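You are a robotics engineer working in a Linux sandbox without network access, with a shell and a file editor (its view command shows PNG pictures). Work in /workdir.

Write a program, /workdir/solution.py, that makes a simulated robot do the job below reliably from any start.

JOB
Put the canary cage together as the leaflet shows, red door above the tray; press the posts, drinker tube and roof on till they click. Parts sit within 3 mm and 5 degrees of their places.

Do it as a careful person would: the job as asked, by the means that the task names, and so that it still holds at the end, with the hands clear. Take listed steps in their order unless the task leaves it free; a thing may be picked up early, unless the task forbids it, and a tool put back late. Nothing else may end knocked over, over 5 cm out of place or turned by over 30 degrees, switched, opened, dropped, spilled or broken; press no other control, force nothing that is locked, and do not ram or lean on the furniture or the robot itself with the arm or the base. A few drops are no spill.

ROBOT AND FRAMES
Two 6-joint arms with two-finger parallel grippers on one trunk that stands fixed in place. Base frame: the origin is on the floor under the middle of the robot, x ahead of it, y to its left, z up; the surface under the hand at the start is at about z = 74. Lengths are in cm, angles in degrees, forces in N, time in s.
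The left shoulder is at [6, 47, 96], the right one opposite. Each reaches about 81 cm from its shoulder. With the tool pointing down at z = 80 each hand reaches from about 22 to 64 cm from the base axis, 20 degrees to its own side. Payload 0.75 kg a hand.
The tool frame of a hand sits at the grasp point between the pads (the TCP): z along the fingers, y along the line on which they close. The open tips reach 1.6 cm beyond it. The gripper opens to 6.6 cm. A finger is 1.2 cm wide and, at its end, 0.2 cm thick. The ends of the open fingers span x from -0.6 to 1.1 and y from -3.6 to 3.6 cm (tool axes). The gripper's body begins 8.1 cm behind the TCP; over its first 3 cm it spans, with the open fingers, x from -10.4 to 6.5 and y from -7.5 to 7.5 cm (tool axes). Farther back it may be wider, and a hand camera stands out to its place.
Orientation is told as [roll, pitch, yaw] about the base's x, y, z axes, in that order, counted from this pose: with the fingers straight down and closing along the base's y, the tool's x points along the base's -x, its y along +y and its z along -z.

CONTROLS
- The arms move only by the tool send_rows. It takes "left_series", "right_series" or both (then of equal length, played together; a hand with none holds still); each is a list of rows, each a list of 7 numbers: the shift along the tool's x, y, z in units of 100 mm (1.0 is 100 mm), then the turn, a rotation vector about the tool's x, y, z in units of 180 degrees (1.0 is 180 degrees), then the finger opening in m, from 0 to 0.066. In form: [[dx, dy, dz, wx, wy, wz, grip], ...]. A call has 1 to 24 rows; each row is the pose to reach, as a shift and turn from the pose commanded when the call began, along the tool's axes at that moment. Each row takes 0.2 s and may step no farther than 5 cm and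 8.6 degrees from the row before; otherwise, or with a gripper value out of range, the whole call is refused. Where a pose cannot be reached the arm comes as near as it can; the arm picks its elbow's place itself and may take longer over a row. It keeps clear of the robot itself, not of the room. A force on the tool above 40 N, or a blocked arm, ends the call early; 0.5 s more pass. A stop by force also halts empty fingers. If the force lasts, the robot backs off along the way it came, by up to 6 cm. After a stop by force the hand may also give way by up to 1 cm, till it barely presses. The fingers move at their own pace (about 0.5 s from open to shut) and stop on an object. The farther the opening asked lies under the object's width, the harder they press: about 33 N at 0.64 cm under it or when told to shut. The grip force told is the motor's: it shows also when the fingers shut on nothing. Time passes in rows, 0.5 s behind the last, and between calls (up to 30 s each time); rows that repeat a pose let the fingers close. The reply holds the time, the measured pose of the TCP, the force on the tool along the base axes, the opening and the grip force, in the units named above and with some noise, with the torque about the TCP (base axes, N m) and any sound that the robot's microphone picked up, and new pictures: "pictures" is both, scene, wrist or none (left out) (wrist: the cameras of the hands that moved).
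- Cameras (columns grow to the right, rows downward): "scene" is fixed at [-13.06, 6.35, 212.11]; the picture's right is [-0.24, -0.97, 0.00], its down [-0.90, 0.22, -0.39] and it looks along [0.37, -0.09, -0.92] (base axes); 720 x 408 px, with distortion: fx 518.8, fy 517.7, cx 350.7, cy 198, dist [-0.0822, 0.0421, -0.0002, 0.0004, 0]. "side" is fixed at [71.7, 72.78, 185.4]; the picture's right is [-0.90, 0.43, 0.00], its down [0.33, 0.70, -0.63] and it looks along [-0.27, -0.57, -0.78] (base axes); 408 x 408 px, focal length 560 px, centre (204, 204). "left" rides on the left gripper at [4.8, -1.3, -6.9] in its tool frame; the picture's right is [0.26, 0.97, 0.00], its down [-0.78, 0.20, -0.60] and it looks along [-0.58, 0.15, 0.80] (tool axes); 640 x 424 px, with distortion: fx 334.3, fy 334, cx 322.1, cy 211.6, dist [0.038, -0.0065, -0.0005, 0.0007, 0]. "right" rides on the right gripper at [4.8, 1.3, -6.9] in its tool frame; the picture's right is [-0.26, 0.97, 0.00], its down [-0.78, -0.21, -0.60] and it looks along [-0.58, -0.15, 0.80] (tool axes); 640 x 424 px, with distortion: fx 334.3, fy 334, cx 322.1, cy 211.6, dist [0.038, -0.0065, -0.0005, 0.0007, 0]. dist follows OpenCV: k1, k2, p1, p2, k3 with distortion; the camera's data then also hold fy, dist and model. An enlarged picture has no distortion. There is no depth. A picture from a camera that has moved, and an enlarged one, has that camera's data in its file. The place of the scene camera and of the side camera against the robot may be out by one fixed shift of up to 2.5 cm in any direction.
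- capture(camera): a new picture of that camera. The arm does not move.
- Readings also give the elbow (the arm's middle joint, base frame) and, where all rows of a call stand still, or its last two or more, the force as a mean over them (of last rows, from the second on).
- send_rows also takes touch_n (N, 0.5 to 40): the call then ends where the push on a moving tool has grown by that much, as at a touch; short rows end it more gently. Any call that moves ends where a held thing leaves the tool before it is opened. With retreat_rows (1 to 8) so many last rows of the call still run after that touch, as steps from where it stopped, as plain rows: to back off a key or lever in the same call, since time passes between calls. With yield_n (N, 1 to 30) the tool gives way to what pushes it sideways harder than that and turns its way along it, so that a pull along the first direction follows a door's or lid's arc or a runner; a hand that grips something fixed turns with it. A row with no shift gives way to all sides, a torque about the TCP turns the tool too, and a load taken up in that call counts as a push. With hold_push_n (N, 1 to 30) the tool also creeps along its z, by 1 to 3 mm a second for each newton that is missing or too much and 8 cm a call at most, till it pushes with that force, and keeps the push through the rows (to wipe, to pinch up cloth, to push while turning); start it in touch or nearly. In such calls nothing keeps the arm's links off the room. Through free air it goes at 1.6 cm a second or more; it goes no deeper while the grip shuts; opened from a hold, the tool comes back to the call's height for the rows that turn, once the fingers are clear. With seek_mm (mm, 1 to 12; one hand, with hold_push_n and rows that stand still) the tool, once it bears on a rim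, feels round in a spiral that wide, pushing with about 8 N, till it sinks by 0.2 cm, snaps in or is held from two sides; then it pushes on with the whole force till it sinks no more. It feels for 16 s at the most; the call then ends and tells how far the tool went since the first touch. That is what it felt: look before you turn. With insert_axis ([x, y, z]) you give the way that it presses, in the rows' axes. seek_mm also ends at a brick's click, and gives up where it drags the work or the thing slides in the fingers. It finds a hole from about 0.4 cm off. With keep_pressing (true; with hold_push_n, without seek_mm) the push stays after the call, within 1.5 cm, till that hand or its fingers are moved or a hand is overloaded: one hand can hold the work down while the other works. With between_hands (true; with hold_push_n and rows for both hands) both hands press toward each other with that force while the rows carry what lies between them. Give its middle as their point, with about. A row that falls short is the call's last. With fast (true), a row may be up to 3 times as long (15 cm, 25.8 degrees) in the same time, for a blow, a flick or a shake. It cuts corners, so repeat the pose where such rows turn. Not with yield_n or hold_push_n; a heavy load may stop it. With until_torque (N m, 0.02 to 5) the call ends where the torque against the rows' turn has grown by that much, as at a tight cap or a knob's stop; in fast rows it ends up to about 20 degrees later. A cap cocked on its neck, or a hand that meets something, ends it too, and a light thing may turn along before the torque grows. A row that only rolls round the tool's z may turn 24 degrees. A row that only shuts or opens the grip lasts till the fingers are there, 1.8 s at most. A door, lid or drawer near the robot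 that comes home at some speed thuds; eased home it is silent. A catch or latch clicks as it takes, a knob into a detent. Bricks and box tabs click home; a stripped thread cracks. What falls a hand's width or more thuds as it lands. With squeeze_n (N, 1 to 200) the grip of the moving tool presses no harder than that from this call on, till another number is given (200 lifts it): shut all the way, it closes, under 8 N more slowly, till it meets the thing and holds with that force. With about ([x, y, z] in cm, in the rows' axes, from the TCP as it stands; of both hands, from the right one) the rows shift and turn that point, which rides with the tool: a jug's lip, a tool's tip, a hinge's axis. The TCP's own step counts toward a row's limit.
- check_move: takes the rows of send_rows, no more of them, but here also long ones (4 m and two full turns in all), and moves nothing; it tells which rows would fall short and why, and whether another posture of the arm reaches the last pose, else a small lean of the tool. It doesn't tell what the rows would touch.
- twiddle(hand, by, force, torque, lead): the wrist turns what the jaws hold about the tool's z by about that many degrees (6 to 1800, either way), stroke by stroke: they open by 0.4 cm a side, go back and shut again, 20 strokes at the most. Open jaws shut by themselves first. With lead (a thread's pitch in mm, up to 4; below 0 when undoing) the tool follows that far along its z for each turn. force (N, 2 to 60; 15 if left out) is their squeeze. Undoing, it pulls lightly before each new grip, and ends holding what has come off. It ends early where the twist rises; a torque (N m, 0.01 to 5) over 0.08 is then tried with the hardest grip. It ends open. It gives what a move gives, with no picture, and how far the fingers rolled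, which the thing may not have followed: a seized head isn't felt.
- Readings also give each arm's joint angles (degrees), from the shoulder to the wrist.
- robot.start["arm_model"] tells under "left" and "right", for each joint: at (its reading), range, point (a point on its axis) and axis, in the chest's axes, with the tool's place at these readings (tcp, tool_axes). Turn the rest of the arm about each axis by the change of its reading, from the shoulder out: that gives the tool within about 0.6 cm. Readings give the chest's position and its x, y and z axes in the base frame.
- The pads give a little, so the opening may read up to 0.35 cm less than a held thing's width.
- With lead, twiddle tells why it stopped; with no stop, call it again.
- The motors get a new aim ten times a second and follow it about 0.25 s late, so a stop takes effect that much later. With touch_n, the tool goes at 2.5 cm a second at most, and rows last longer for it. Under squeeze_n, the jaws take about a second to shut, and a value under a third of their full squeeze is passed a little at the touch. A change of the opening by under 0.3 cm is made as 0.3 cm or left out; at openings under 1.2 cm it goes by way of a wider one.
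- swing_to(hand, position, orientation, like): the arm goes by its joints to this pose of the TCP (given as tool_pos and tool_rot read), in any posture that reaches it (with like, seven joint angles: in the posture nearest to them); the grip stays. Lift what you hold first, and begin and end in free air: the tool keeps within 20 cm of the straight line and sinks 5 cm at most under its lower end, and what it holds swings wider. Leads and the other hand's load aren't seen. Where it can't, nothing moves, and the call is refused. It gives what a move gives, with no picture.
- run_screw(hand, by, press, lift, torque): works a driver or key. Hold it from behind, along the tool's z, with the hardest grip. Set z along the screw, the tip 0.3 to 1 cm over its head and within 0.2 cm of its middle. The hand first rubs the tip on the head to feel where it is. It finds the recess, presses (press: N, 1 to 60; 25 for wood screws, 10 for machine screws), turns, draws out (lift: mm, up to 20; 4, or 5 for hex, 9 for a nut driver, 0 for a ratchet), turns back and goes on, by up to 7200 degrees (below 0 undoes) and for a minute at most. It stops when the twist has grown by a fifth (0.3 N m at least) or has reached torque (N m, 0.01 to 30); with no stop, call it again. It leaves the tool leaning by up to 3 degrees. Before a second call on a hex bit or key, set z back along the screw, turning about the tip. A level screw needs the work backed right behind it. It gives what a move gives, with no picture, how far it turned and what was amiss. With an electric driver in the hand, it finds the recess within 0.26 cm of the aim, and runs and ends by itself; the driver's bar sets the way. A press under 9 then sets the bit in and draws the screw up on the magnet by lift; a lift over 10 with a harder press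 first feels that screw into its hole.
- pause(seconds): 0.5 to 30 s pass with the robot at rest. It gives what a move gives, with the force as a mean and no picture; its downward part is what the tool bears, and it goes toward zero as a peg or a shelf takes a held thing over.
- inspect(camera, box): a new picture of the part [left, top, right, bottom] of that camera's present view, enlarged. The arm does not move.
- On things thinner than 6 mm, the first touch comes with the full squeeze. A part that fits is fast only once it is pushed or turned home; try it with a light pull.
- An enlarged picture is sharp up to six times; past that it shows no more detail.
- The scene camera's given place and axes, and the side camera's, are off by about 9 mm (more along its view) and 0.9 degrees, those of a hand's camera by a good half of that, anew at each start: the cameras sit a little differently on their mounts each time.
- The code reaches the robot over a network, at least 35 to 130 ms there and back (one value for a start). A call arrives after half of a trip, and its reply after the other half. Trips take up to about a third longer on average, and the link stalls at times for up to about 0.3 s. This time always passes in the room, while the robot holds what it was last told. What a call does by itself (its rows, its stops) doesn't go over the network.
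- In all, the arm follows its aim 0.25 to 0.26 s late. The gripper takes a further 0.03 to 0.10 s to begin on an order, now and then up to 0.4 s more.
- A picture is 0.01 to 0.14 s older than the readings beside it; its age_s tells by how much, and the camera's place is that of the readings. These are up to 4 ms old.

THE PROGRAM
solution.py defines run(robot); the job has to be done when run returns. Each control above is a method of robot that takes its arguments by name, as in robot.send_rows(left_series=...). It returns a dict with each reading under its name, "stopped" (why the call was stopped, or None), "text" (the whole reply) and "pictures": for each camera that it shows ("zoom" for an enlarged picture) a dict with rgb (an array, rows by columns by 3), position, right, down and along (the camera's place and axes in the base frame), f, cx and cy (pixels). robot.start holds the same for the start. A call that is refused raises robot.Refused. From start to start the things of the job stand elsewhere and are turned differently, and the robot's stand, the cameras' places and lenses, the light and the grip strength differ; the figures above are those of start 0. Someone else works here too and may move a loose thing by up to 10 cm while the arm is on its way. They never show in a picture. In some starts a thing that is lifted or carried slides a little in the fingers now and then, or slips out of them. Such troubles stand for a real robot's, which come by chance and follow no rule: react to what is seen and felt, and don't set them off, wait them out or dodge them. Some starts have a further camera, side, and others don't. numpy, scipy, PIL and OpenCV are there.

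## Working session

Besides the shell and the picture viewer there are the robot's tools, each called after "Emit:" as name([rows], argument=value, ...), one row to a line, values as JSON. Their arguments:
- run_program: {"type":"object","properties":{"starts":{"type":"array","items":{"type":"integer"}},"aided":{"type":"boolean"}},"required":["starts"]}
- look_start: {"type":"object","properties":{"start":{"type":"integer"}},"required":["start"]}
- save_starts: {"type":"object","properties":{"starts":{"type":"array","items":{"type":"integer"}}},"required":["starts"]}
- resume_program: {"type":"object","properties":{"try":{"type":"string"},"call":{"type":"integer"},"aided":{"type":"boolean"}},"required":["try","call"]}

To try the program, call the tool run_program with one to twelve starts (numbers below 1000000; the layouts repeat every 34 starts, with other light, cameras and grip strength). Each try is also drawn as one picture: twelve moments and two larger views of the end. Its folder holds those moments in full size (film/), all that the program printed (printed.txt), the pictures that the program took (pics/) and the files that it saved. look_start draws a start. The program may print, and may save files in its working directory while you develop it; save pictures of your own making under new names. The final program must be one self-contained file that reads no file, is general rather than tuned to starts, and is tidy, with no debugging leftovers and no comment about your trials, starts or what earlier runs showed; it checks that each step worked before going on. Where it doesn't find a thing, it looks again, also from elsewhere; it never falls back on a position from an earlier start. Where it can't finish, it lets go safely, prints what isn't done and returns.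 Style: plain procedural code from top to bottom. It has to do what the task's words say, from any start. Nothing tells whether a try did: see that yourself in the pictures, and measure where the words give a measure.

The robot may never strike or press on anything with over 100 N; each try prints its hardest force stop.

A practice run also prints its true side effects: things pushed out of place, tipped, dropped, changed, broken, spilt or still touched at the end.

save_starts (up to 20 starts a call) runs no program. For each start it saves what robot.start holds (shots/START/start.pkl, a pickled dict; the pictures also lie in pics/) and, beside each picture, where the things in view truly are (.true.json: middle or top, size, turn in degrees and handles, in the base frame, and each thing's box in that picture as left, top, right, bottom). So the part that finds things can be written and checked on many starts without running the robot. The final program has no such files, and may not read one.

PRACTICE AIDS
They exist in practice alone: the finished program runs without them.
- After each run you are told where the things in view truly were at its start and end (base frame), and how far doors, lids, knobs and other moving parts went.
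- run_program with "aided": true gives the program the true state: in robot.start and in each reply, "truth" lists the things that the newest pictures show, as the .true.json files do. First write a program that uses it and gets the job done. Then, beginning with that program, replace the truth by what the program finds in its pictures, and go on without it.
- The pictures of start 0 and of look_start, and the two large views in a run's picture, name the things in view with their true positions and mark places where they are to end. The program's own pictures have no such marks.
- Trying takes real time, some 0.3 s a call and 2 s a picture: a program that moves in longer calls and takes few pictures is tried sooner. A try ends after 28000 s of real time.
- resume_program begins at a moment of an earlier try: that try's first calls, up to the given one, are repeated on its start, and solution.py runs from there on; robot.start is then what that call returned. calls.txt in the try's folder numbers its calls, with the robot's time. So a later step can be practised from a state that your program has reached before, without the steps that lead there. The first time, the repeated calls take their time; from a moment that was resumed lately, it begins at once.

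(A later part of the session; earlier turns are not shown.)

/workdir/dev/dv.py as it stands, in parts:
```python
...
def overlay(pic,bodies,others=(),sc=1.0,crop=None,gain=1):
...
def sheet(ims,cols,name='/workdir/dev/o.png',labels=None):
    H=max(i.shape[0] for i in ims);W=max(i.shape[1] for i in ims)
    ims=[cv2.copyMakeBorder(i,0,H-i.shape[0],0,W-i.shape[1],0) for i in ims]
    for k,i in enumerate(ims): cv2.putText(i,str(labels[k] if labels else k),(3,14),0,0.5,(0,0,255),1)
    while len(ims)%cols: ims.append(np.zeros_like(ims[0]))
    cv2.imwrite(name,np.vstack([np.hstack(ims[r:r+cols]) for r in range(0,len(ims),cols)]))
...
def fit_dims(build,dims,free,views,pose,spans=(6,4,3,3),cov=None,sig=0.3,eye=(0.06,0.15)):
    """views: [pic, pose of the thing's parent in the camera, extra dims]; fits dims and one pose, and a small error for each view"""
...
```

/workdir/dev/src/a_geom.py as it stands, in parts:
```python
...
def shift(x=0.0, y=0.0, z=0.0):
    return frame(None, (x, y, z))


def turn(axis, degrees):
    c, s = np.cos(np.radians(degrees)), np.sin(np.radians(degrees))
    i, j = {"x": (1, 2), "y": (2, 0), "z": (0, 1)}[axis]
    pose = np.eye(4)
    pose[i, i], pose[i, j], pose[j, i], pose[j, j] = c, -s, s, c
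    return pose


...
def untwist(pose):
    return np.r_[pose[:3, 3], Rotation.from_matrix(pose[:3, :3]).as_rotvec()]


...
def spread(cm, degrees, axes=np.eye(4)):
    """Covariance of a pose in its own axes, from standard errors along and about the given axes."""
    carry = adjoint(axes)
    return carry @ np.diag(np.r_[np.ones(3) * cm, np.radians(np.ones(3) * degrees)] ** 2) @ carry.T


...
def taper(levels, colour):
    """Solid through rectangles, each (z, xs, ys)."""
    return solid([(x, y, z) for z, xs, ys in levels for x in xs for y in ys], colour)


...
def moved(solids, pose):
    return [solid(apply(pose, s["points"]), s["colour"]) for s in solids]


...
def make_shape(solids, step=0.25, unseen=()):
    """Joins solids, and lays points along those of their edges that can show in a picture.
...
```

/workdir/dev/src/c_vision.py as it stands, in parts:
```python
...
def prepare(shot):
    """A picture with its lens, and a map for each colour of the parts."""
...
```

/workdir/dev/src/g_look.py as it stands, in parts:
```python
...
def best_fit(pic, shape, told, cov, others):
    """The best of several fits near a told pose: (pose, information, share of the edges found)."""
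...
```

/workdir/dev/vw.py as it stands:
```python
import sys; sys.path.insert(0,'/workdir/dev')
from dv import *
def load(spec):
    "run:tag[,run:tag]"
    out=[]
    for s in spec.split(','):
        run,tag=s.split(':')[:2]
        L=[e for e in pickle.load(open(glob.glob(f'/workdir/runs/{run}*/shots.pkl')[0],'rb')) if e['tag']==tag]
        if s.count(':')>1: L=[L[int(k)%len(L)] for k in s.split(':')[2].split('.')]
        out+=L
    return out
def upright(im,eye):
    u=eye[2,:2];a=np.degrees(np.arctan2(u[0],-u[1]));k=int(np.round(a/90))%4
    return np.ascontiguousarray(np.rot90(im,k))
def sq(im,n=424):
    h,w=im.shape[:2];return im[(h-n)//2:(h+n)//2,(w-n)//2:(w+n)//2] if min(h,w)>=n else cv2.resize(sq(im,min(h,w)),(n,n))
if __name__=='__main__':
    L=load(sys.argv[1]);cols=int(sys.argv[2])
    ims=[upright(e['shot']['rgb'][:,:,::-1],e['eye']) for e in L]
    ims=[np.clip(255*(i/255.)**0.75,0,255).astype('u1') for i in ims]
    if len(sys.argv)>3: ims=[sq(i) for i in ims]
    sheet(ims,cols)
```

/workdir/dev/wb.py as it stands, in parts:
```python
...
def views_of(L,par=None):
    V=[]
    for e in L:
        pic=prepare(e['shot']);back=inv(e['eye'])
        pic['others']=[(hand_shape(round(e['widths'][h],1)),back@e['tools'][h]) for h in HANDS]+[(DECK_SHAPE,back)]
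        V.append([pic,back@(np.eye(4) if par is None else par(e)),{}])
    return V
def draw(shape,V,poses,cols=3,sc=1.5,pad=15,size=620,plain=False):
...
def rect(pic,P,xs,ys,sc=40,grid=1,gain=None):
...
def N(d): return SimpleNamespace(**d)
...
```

View /workdir/dev/o.png

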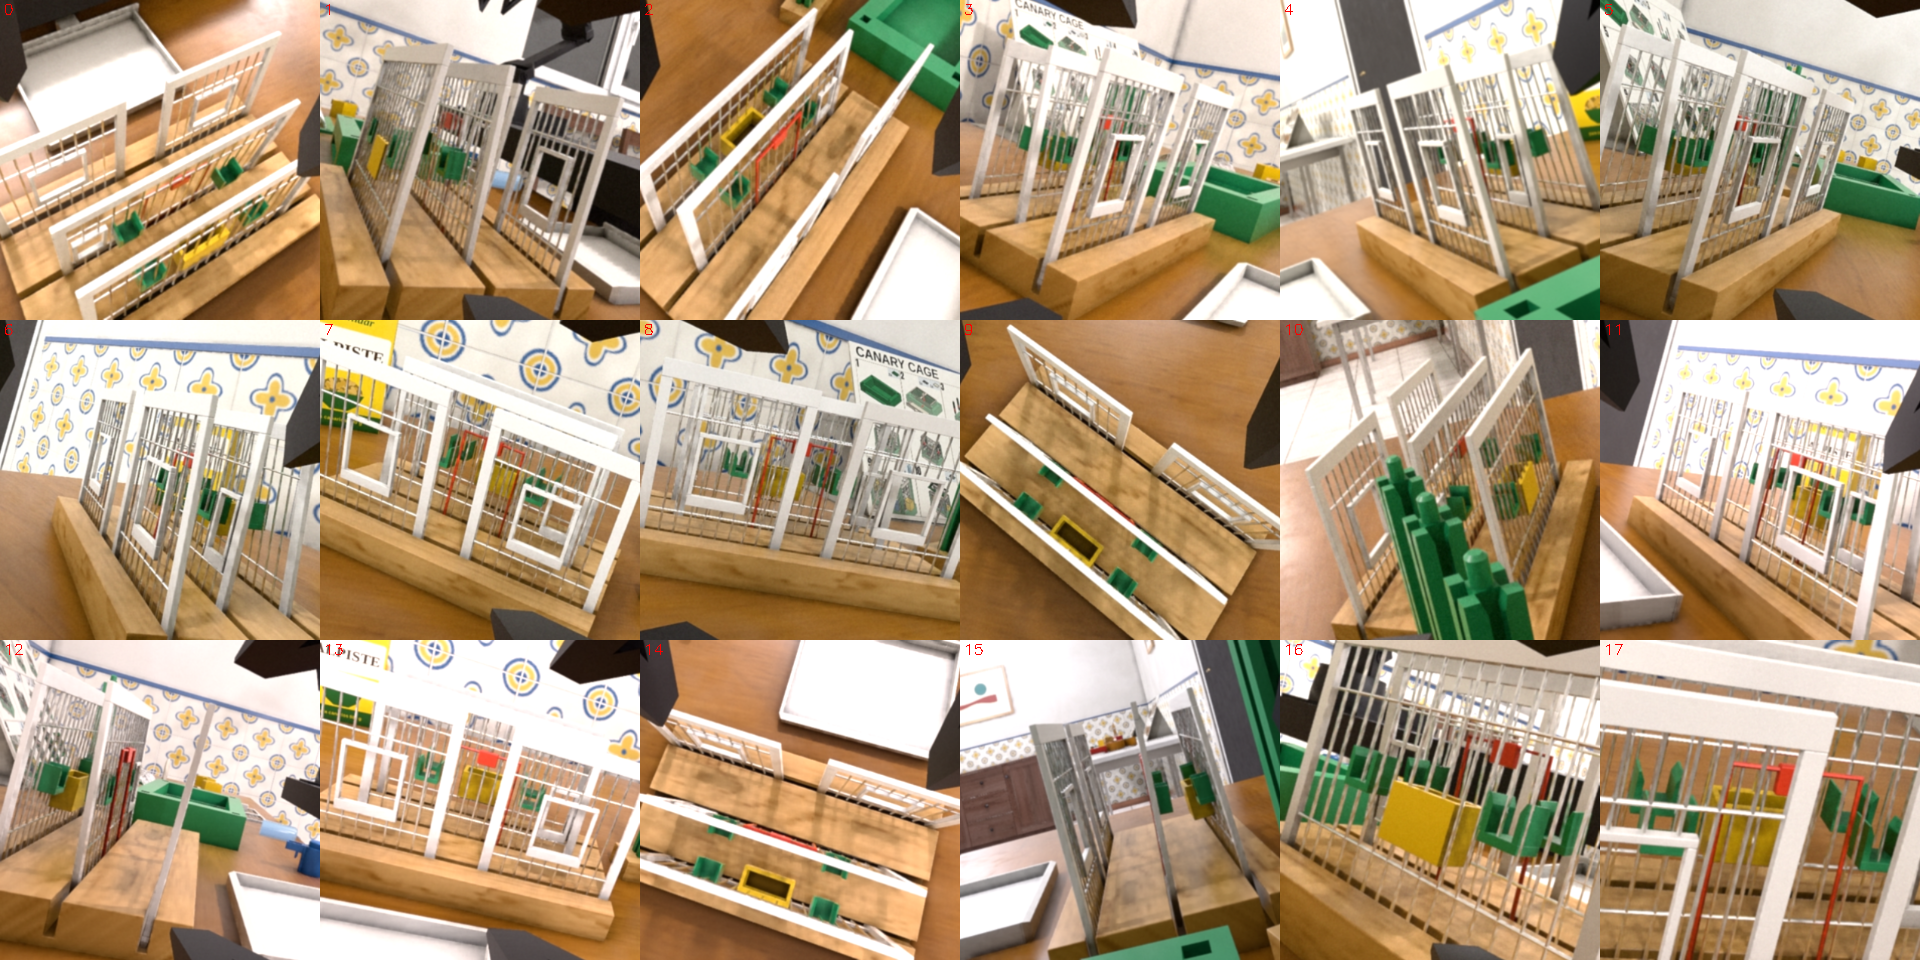

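```bash
cd /workdir/dev; cat > m_rack.py <<'E'
from wb import *
def fr(w,d):
    W=WHITE
    return [box((s*w,s*(w-d.s)),(-d.th,d.th),(0.4,13.9),W) for s in(-1,1)]+[box((-w,w),(-d.th,d.th),(d.t,13.9),W)]
def poses(d):
    return dict(door=shift(0,d.yd,d.b)@turn('x',-d.ad*10),clip=shift(0,d.yc,d.b)@turn('z',180)@turn('x',-d.ac*10),
      e0=shift(-7.2,d.ye,d.b)@turn('x',-d.a0*10),e1=shift(7.2,d.ye,d.b)@turn('x',-d.a1*10))
def build(d):
    d=N(d);P=poses(d)
    S=[box((-d.X,d.X),(-d.Y,d.Y),(0,d.b),WOOD)]+[box((-d.X,d.X),ys,(d.b,d.H),WOOD) for ys in((-d.Y,-5-d.g),(-5+d.g,-d.g),(d.g,5-d.g),(5+d.g,d.Y))]
    for k,p in P.items(): S+=moved(fr(9.5 if len(k)>2 else 5.5,d),p)
    return make_shape(S,.4)
D=dict(X=13.5,Y=7.2,H=2.6,b=.6,g=.25,s=.9,th=.2,t=12.7,yd=0,yc=5,ye=-5,ad=.25,ac=.27,a0=.2,a1=.2)
def par(e):
    t=[t for t in e['truth'] if t['name']=='door panel'][0]
    return shift(*t['centre'][:2],74)@turn('z',t['yaw'])@shift(y=-.6-.3)
if __name__=='__main__':
  R={}
  for s in (0,24,7):
    L=load(f'013_start{s}:rack');V=views_of(L,par)
    for v in V: v[1]=best_fit(v[0],build(D),v[1],spread(.3,.7),v[0]['others'])[0]
    d,P,C=fit_dims(build,D,[k for k in D if k!='b'],V,np.eye(4),spans=(10,8,6,4,3),eye=(.1,.3),cov=spread(.1,.5),sig=.4)
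    R[s]=d,C
    if s==24: draw(build(d),V,C,3,size=620)
  pickle.dump(R,open('/tmp/rack.pkl','wb'))
E
python3 m_rack.py
```

```text
X=13.067(0.014) Y=7.270(0.009) H=2.489(0.011) g=0.258(0.006) s=0.771(0.008) th=0.202(0.002) t=12.708(0.011) yd=-0.009(0.014) yc=4.855(0.015) ye=-4.843(0.012) ad=0.214(0.009) ac=0.284(0.009) a0=-0.235(0.008) a1=-0.236(0.008) shares [0.49 0.44 0.5  0.45 0.43]
X=13.310(0.018) Y=7.332(0.009) H=2.558(0.009) g=0.282(0.006) s=0.762(0.006) th=0.210(0.003) t=12.692(0.009) yd=0.104(0.018) yc=4.943(0.018) ye=-4.773(0.013) ad=0.139(0.010) ac=0.320(0.010) a0=-0.259(0.008) a1=-0.259(0.008) shares [0.42 0.44 0.53 0.4  0.41 0.34]
X=13.033(0.018) Y=7.236(0.011) H=2.525(0.010) g=0.018(0.007) s=0.776(0.007) th=0.213(0.003) t=12.679(0.011) yd=0.016(0.015) yc=4.841(0.017) ye=-4.898(0.014) ad=0.134(0.011) ac=0.342(0.012) a0=-0.110(0.010) a1=-0.103(0.010) shares [0.36 0.24 0.42 0.32 0.21]
```

View /workdir/dev/o.png

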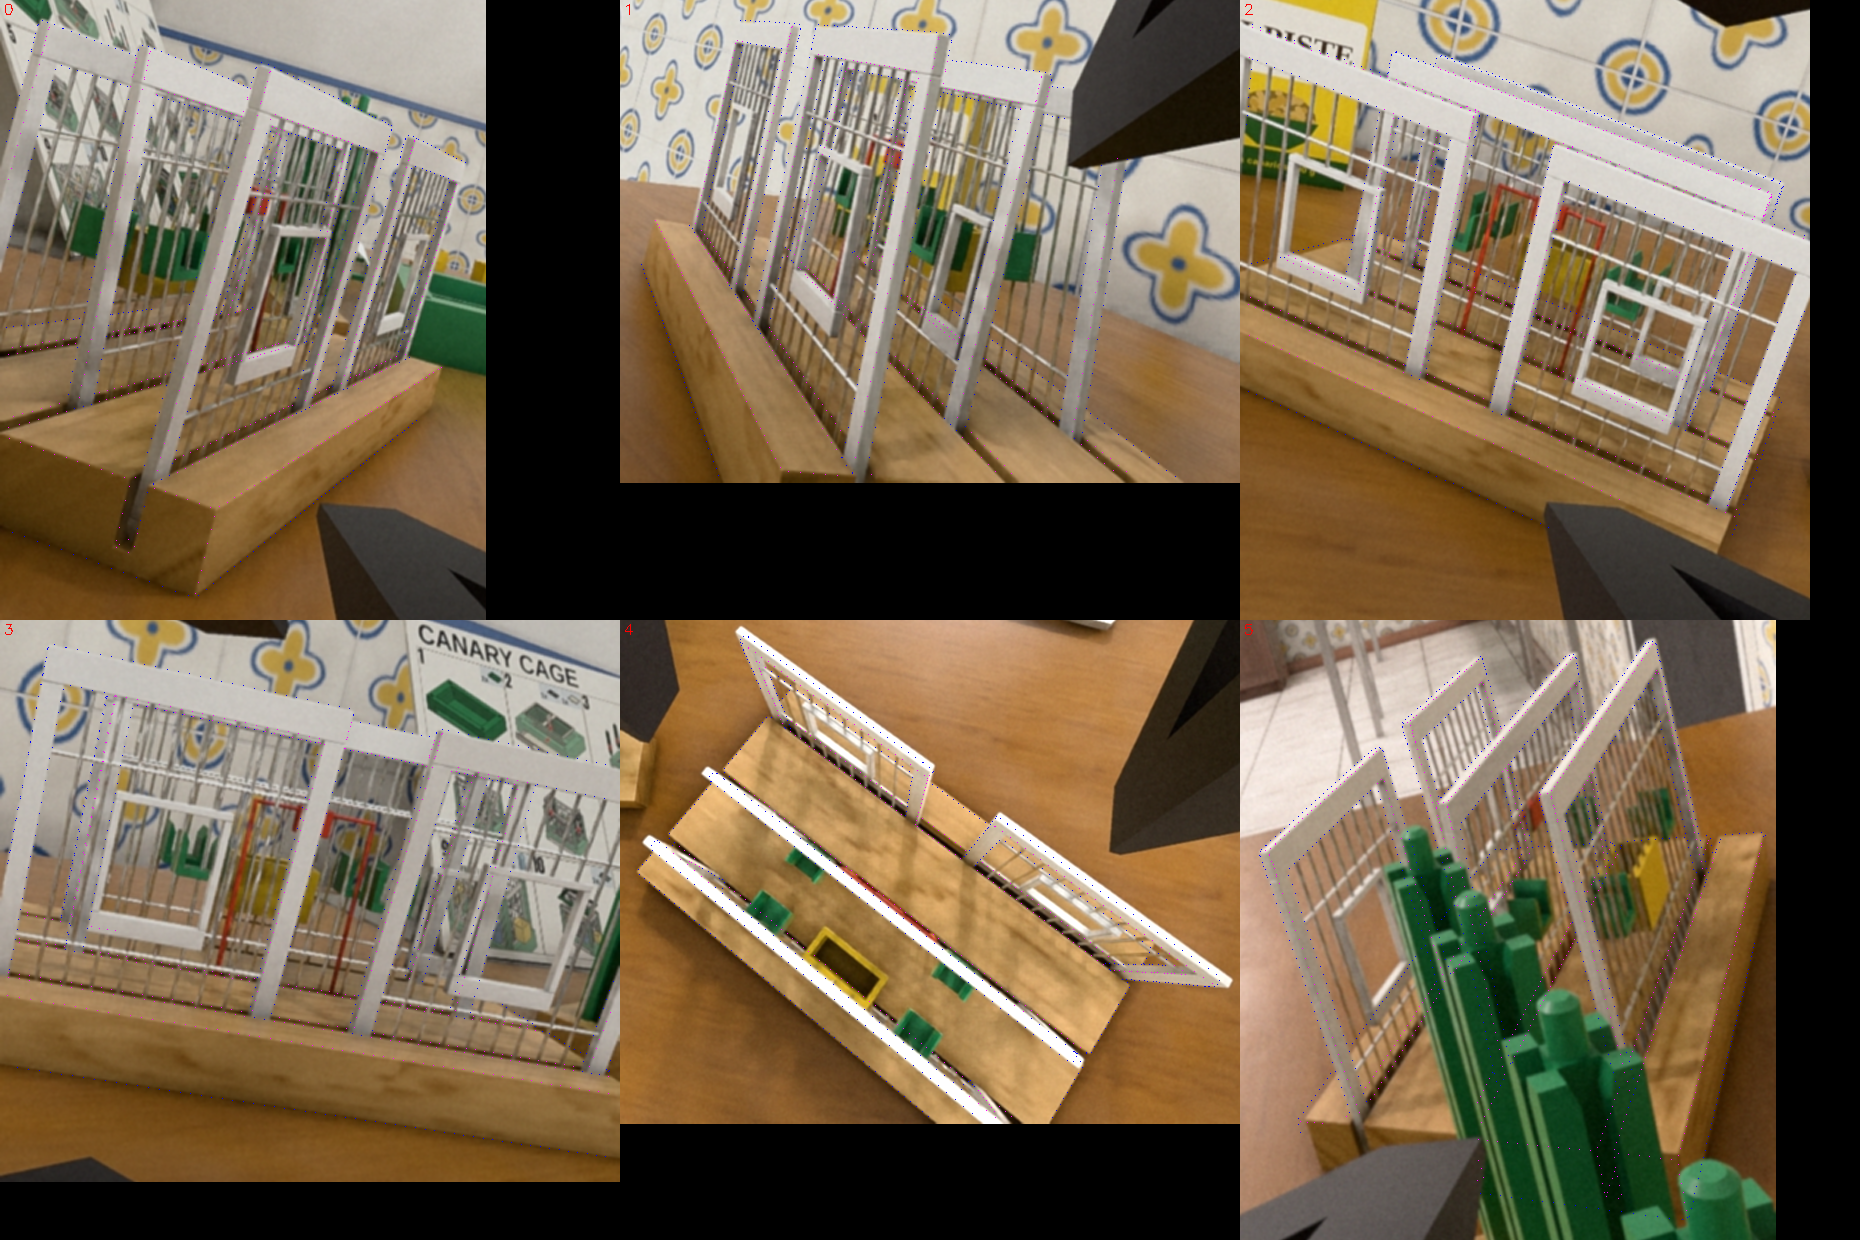

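```bash
cd /workdir/dev; cat > t.py <<'E'
from m_rack import *
R=pickle.load(open('/tmp/rack.pkl','rb'))
ims=[]
def go(s,k,name,xs,zs,y=-.2,sc=45):
    d,C=R[s];V=views_of(load(f'013_start{s}:rack'),par)
    ims.append(rect(V[k][0],C[k]@poses(N(d))[name]@shift(y=y)@XZ,xs,zs,sc=sc,grid=1))
go(24,3,'e0',(-6,6),(1.5,14.3));go(24,2,'e1',(-6,6),(1.5,14.3));go(7,2,'e0',(-6,6),(1.5,14.3))
sheet(ims,3);cp=cv2.imread('o.png')
ims=[]
for s,tag,k,name,y in((0,'clip',0,'clip',-.2),(0,'clip',1,'clip',1.2),(0,'door',0,'door',.2),(0,'door',2,'door',-.2),(24,'door',0,'door',-.2),(0,'door',1,'door',-.2)):
    d,C=R[s];V=views_of(load(f'013_start{s}:{tag}:{k}'),par);v=V[0]
    P=best_fit(v[0],build(d),v[1],spread(.25,.5),v[0]['others']);print(P[2])
    ims.append(rect(v[0],P[0]@poses(N(d))[name]@shift(y=y)@XZ,(-10,10),(2,12),sc=40,grid=1))
sheet(ims,2);b=cv2.imread('o.png');W=max(cp.shape[1],b.shape[1]);cv2.imwrite('o.png',np.vstack([np.pad(i,((0,0),(0,W-i.shape[1]),(0,0))) for i in(cp,b)]))
E
python3 t.py
```

```text
0.39543016838405376
0.49597934687200274
0.47224083268093137
0.38761222368658893
0.4306913725345508
0.4717813482728742
```

View /workdir/dev/o.png

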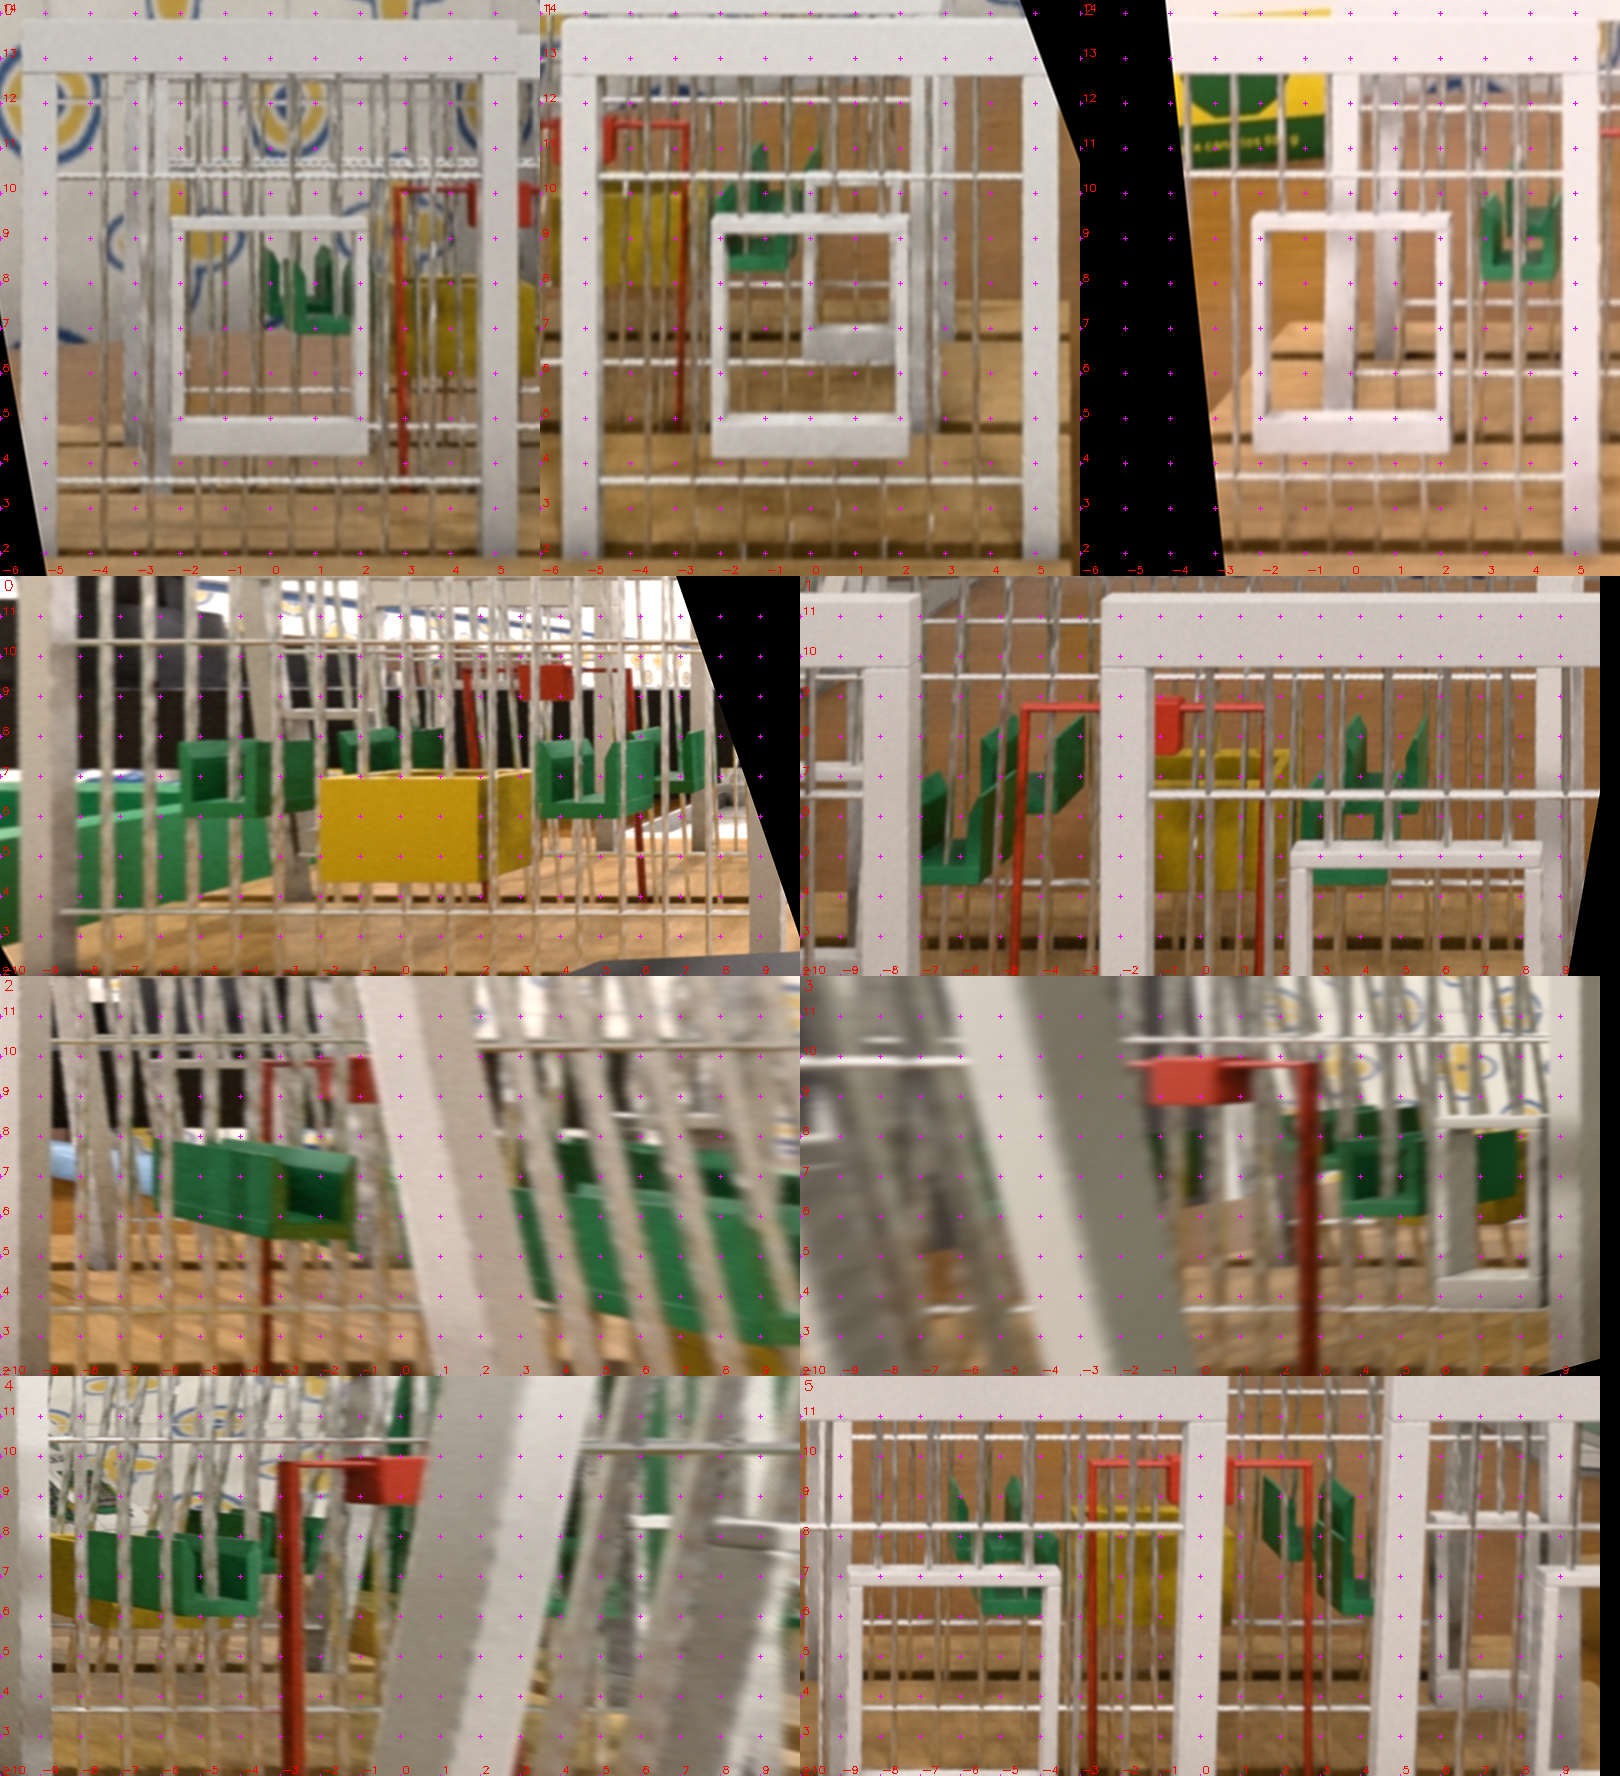

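```bash
cd /workdir/dev; cat > t.py <<'E'
from wb import *
ims=[]
def feat(rgb):
    rgb=cv2.GaussianBlur(rgb.astype('f4'),(0,0),1);l=np.log(rgb+6);r,b=l[...,0]-l[...,1],l[...,2]-l[...,1]
    f=r+.3*b;m=(r>.15)&(b<-.2)&(rgb.max(2)>45);f0=np.percentile(f[m],65)
    return np.clip((f0-f)/.15,0,1)*m*255,f0
S=[pickle.load(open(f'/workdir/shots/{s}/start.pkl','rb'))['pictures']['scene'] for s in(0,3,9,15,21,30)]
S+=[e['shot'] for e in load('013_start0:perch:0.2,013_start24:perch:0.4,013_start7:perch:1.3')]
for s in S:
    g,f0=feat(s['rgb']);print(round(f0,2),end=' ')
    ims+=[cv2.resize(s['rgb'][:,:,::-1],(480,290)),cv2.resize(cv2.cvtColor(g.astype('u1'),cv2.COLOR_GRAY2BGR),(480,290))]
sheet(ims,4)
E
python3 t.py
```

```text
0.15 0.15 0.18 0.13 0.1 0.17 0.11 0.17 0.16 0.18 0.2 0.16 
```

View /workdir/dev/o.png

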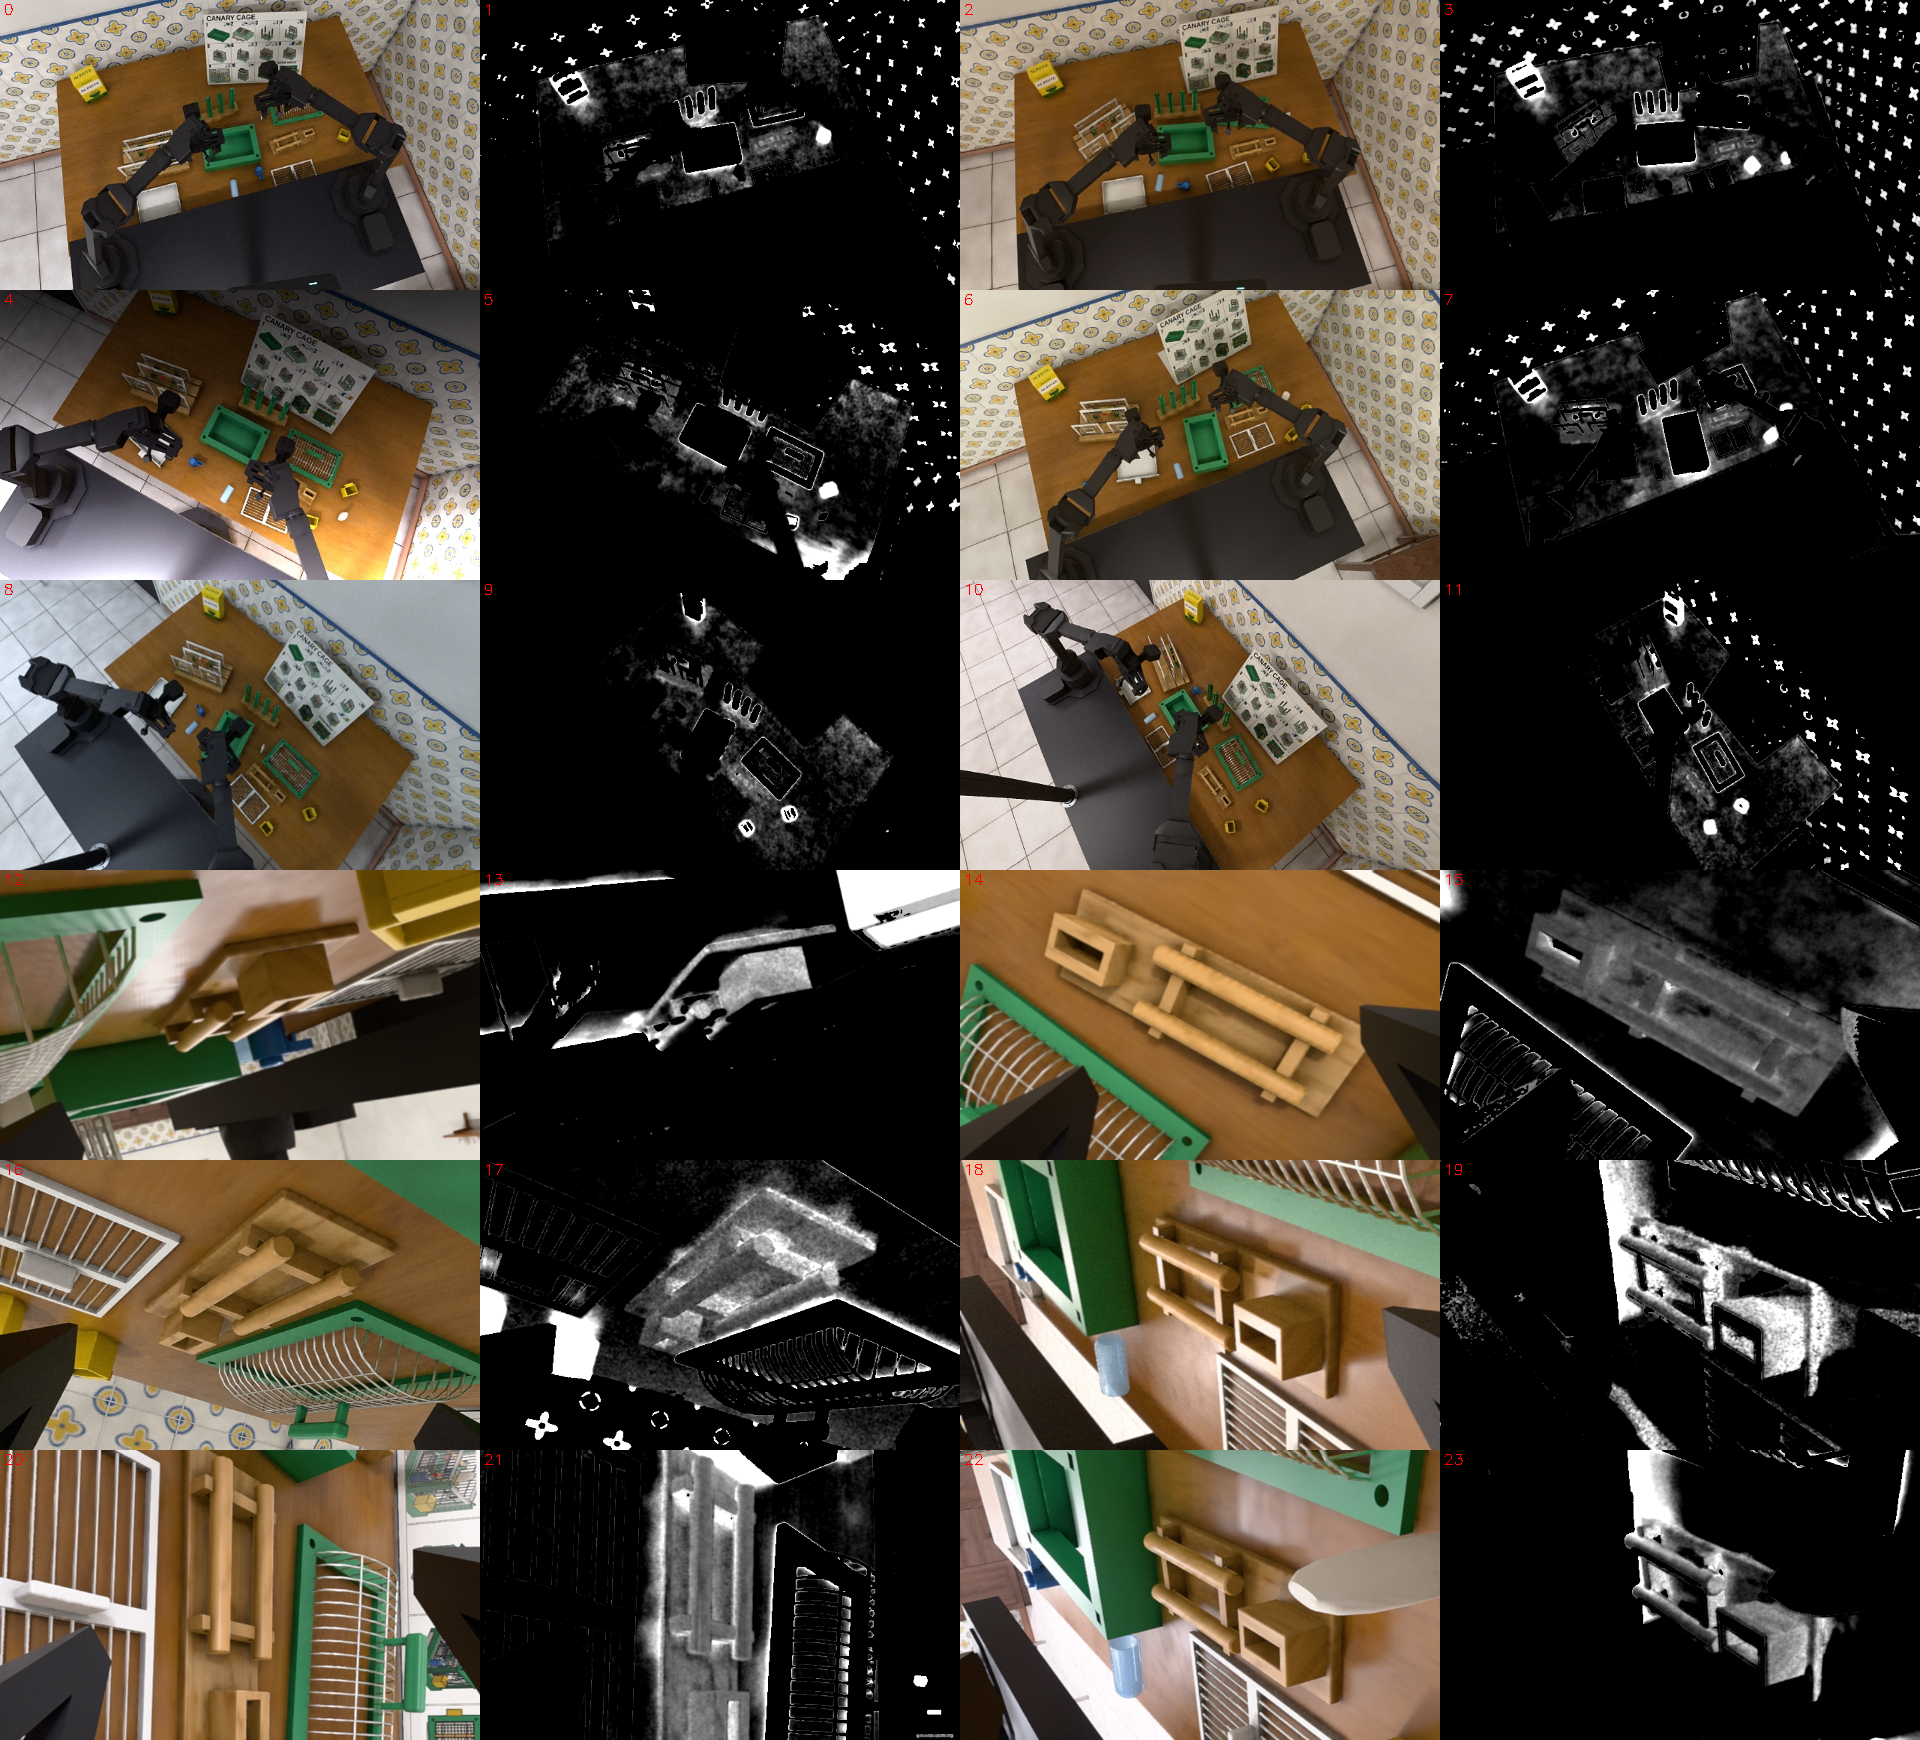

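```bash
cd /workdir/dev; cat > m_fing.py <<'E'
from wb import *
def build(d):
    d=N(d);w=d.width
    return make_shape([taper([(d.z,(d.x0,d.x1),(s*(w/2+d.i),s*(w/2+d.t))),(-7,(d.x0+d.sx0*2,d.x1+d.sx1*2),(s*(w/2+d.i2),s*(w/2+d.t+d.st*2)))],BLACK) for s in(-1,1)],.1)
D=dict(z=1.6,x0=-.49,x1=.77,i=-.1,i2=-.1,t=.15,sx0=-.85,sx1=1.1,st=1.25)
ims=[]
for s in(0,7,24):
  for j,h in enumerate(HANDS):
    L=load(f'013_start{s}:fingers')[3*j:3*j+3]
    V=[[prepare(e['shot']),inv(e['eye'])@e['tools'][h],dict(width=e['widths'][h])] for e in L]
    d,P,C=fit_dims(build,D,[k for k in D if k!='z'],V,np.eye(4),spans=(12,10,7,5,4,3),eye=(.005,.01),cov=spread(.1,.3),sig=.2)
    print('   ',untwist(P)*[1,1,1,57,57,57],[v[2]['width'] for v in V])
    if s==24: ims+=[overlay(v[0],[(build({**d,**v[2]}),c)],gain=2) for v,c in zip(V,C)]
sheet(ims,3)
E
python3 m_fing.py
```

```text
x0=-0.257(0.084) x1=0.746(0.082) i=0.039(0.010) i2=0.584(0.023) t=0.207(0.021) sx0=-1.304(0.042) sx1=0.889(0.026) st=1.854(0.034) shares [0.47 0.43 0.48]
    [0.05 0.01 0.1  0.91 0.16 0.71] [3.51, 1.18, 6.55]
x0=-0.242(0.084) x1=0.768(0.083) i=0.163(0.030) i2=0.767(0.029) t=0.006(0.009) sx0=-1.411(0.049) sx1=0.881(0.028) st=1.962(0.039) shares [0.31 0.24 0.28]
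    [ 0.06 -0.02  0.02 -0.13  0.14  0.12] [3.51, 1.18, 6.55]
x0=-0.102(0.086) x1=0.938(0.083) i=-0.071(0.035) i2=0.015(0.016) t=0.051(0.011) sx0=-0.455(0.043) sx1=0.872(0.028) st=1.839(0.025) shares [0.22 0.16 0.23]
    [ 0.14  0.1   0.02 -0.18  0.03 -0.48] [3.5, 1.2, 6.6]
x0=-0.317(0.083) x1=0.693(0.082) i=0.009(0.008) i2=0.570(0.023) t=0.149(0.029) sx0=-1.264(0.044) sx1=0.889(0.026) st=1.818(0.047) shares [0.42 0.39 0.38]
    [ 0.03  0.1   0.15 -0.38  0.19 -0.44] [3.5, 1.2, 6.6]
x0=-0.227(0.084) x1=0.753(0.083) i=0.024(0.010) i2=0.451(0.021) t=0.220(0.017) sx0=-1.200(0.043) sx1=0.944(0.027) st=1.688(0.029) shares [0.49 0.4  0.5 ]
    [0.05 0.01 0.06 0.91 0.13 0.59] [3.5, 1.19, 6.54]
x0=-0.133(0.085) x1=0.469(0.084) i=-0.243(0.014) i2=-0.217(0.014) t=-0.041(0.033) sx0=-0.902(0.040) sx1=1.224(0.026) st=1.330(0.030) shares [0.18 0.24 0.22]
    [ 0.02  0.06 -0.06  0.6  -0.02 -1.45] [3.5, 1.19, 6.61]
```

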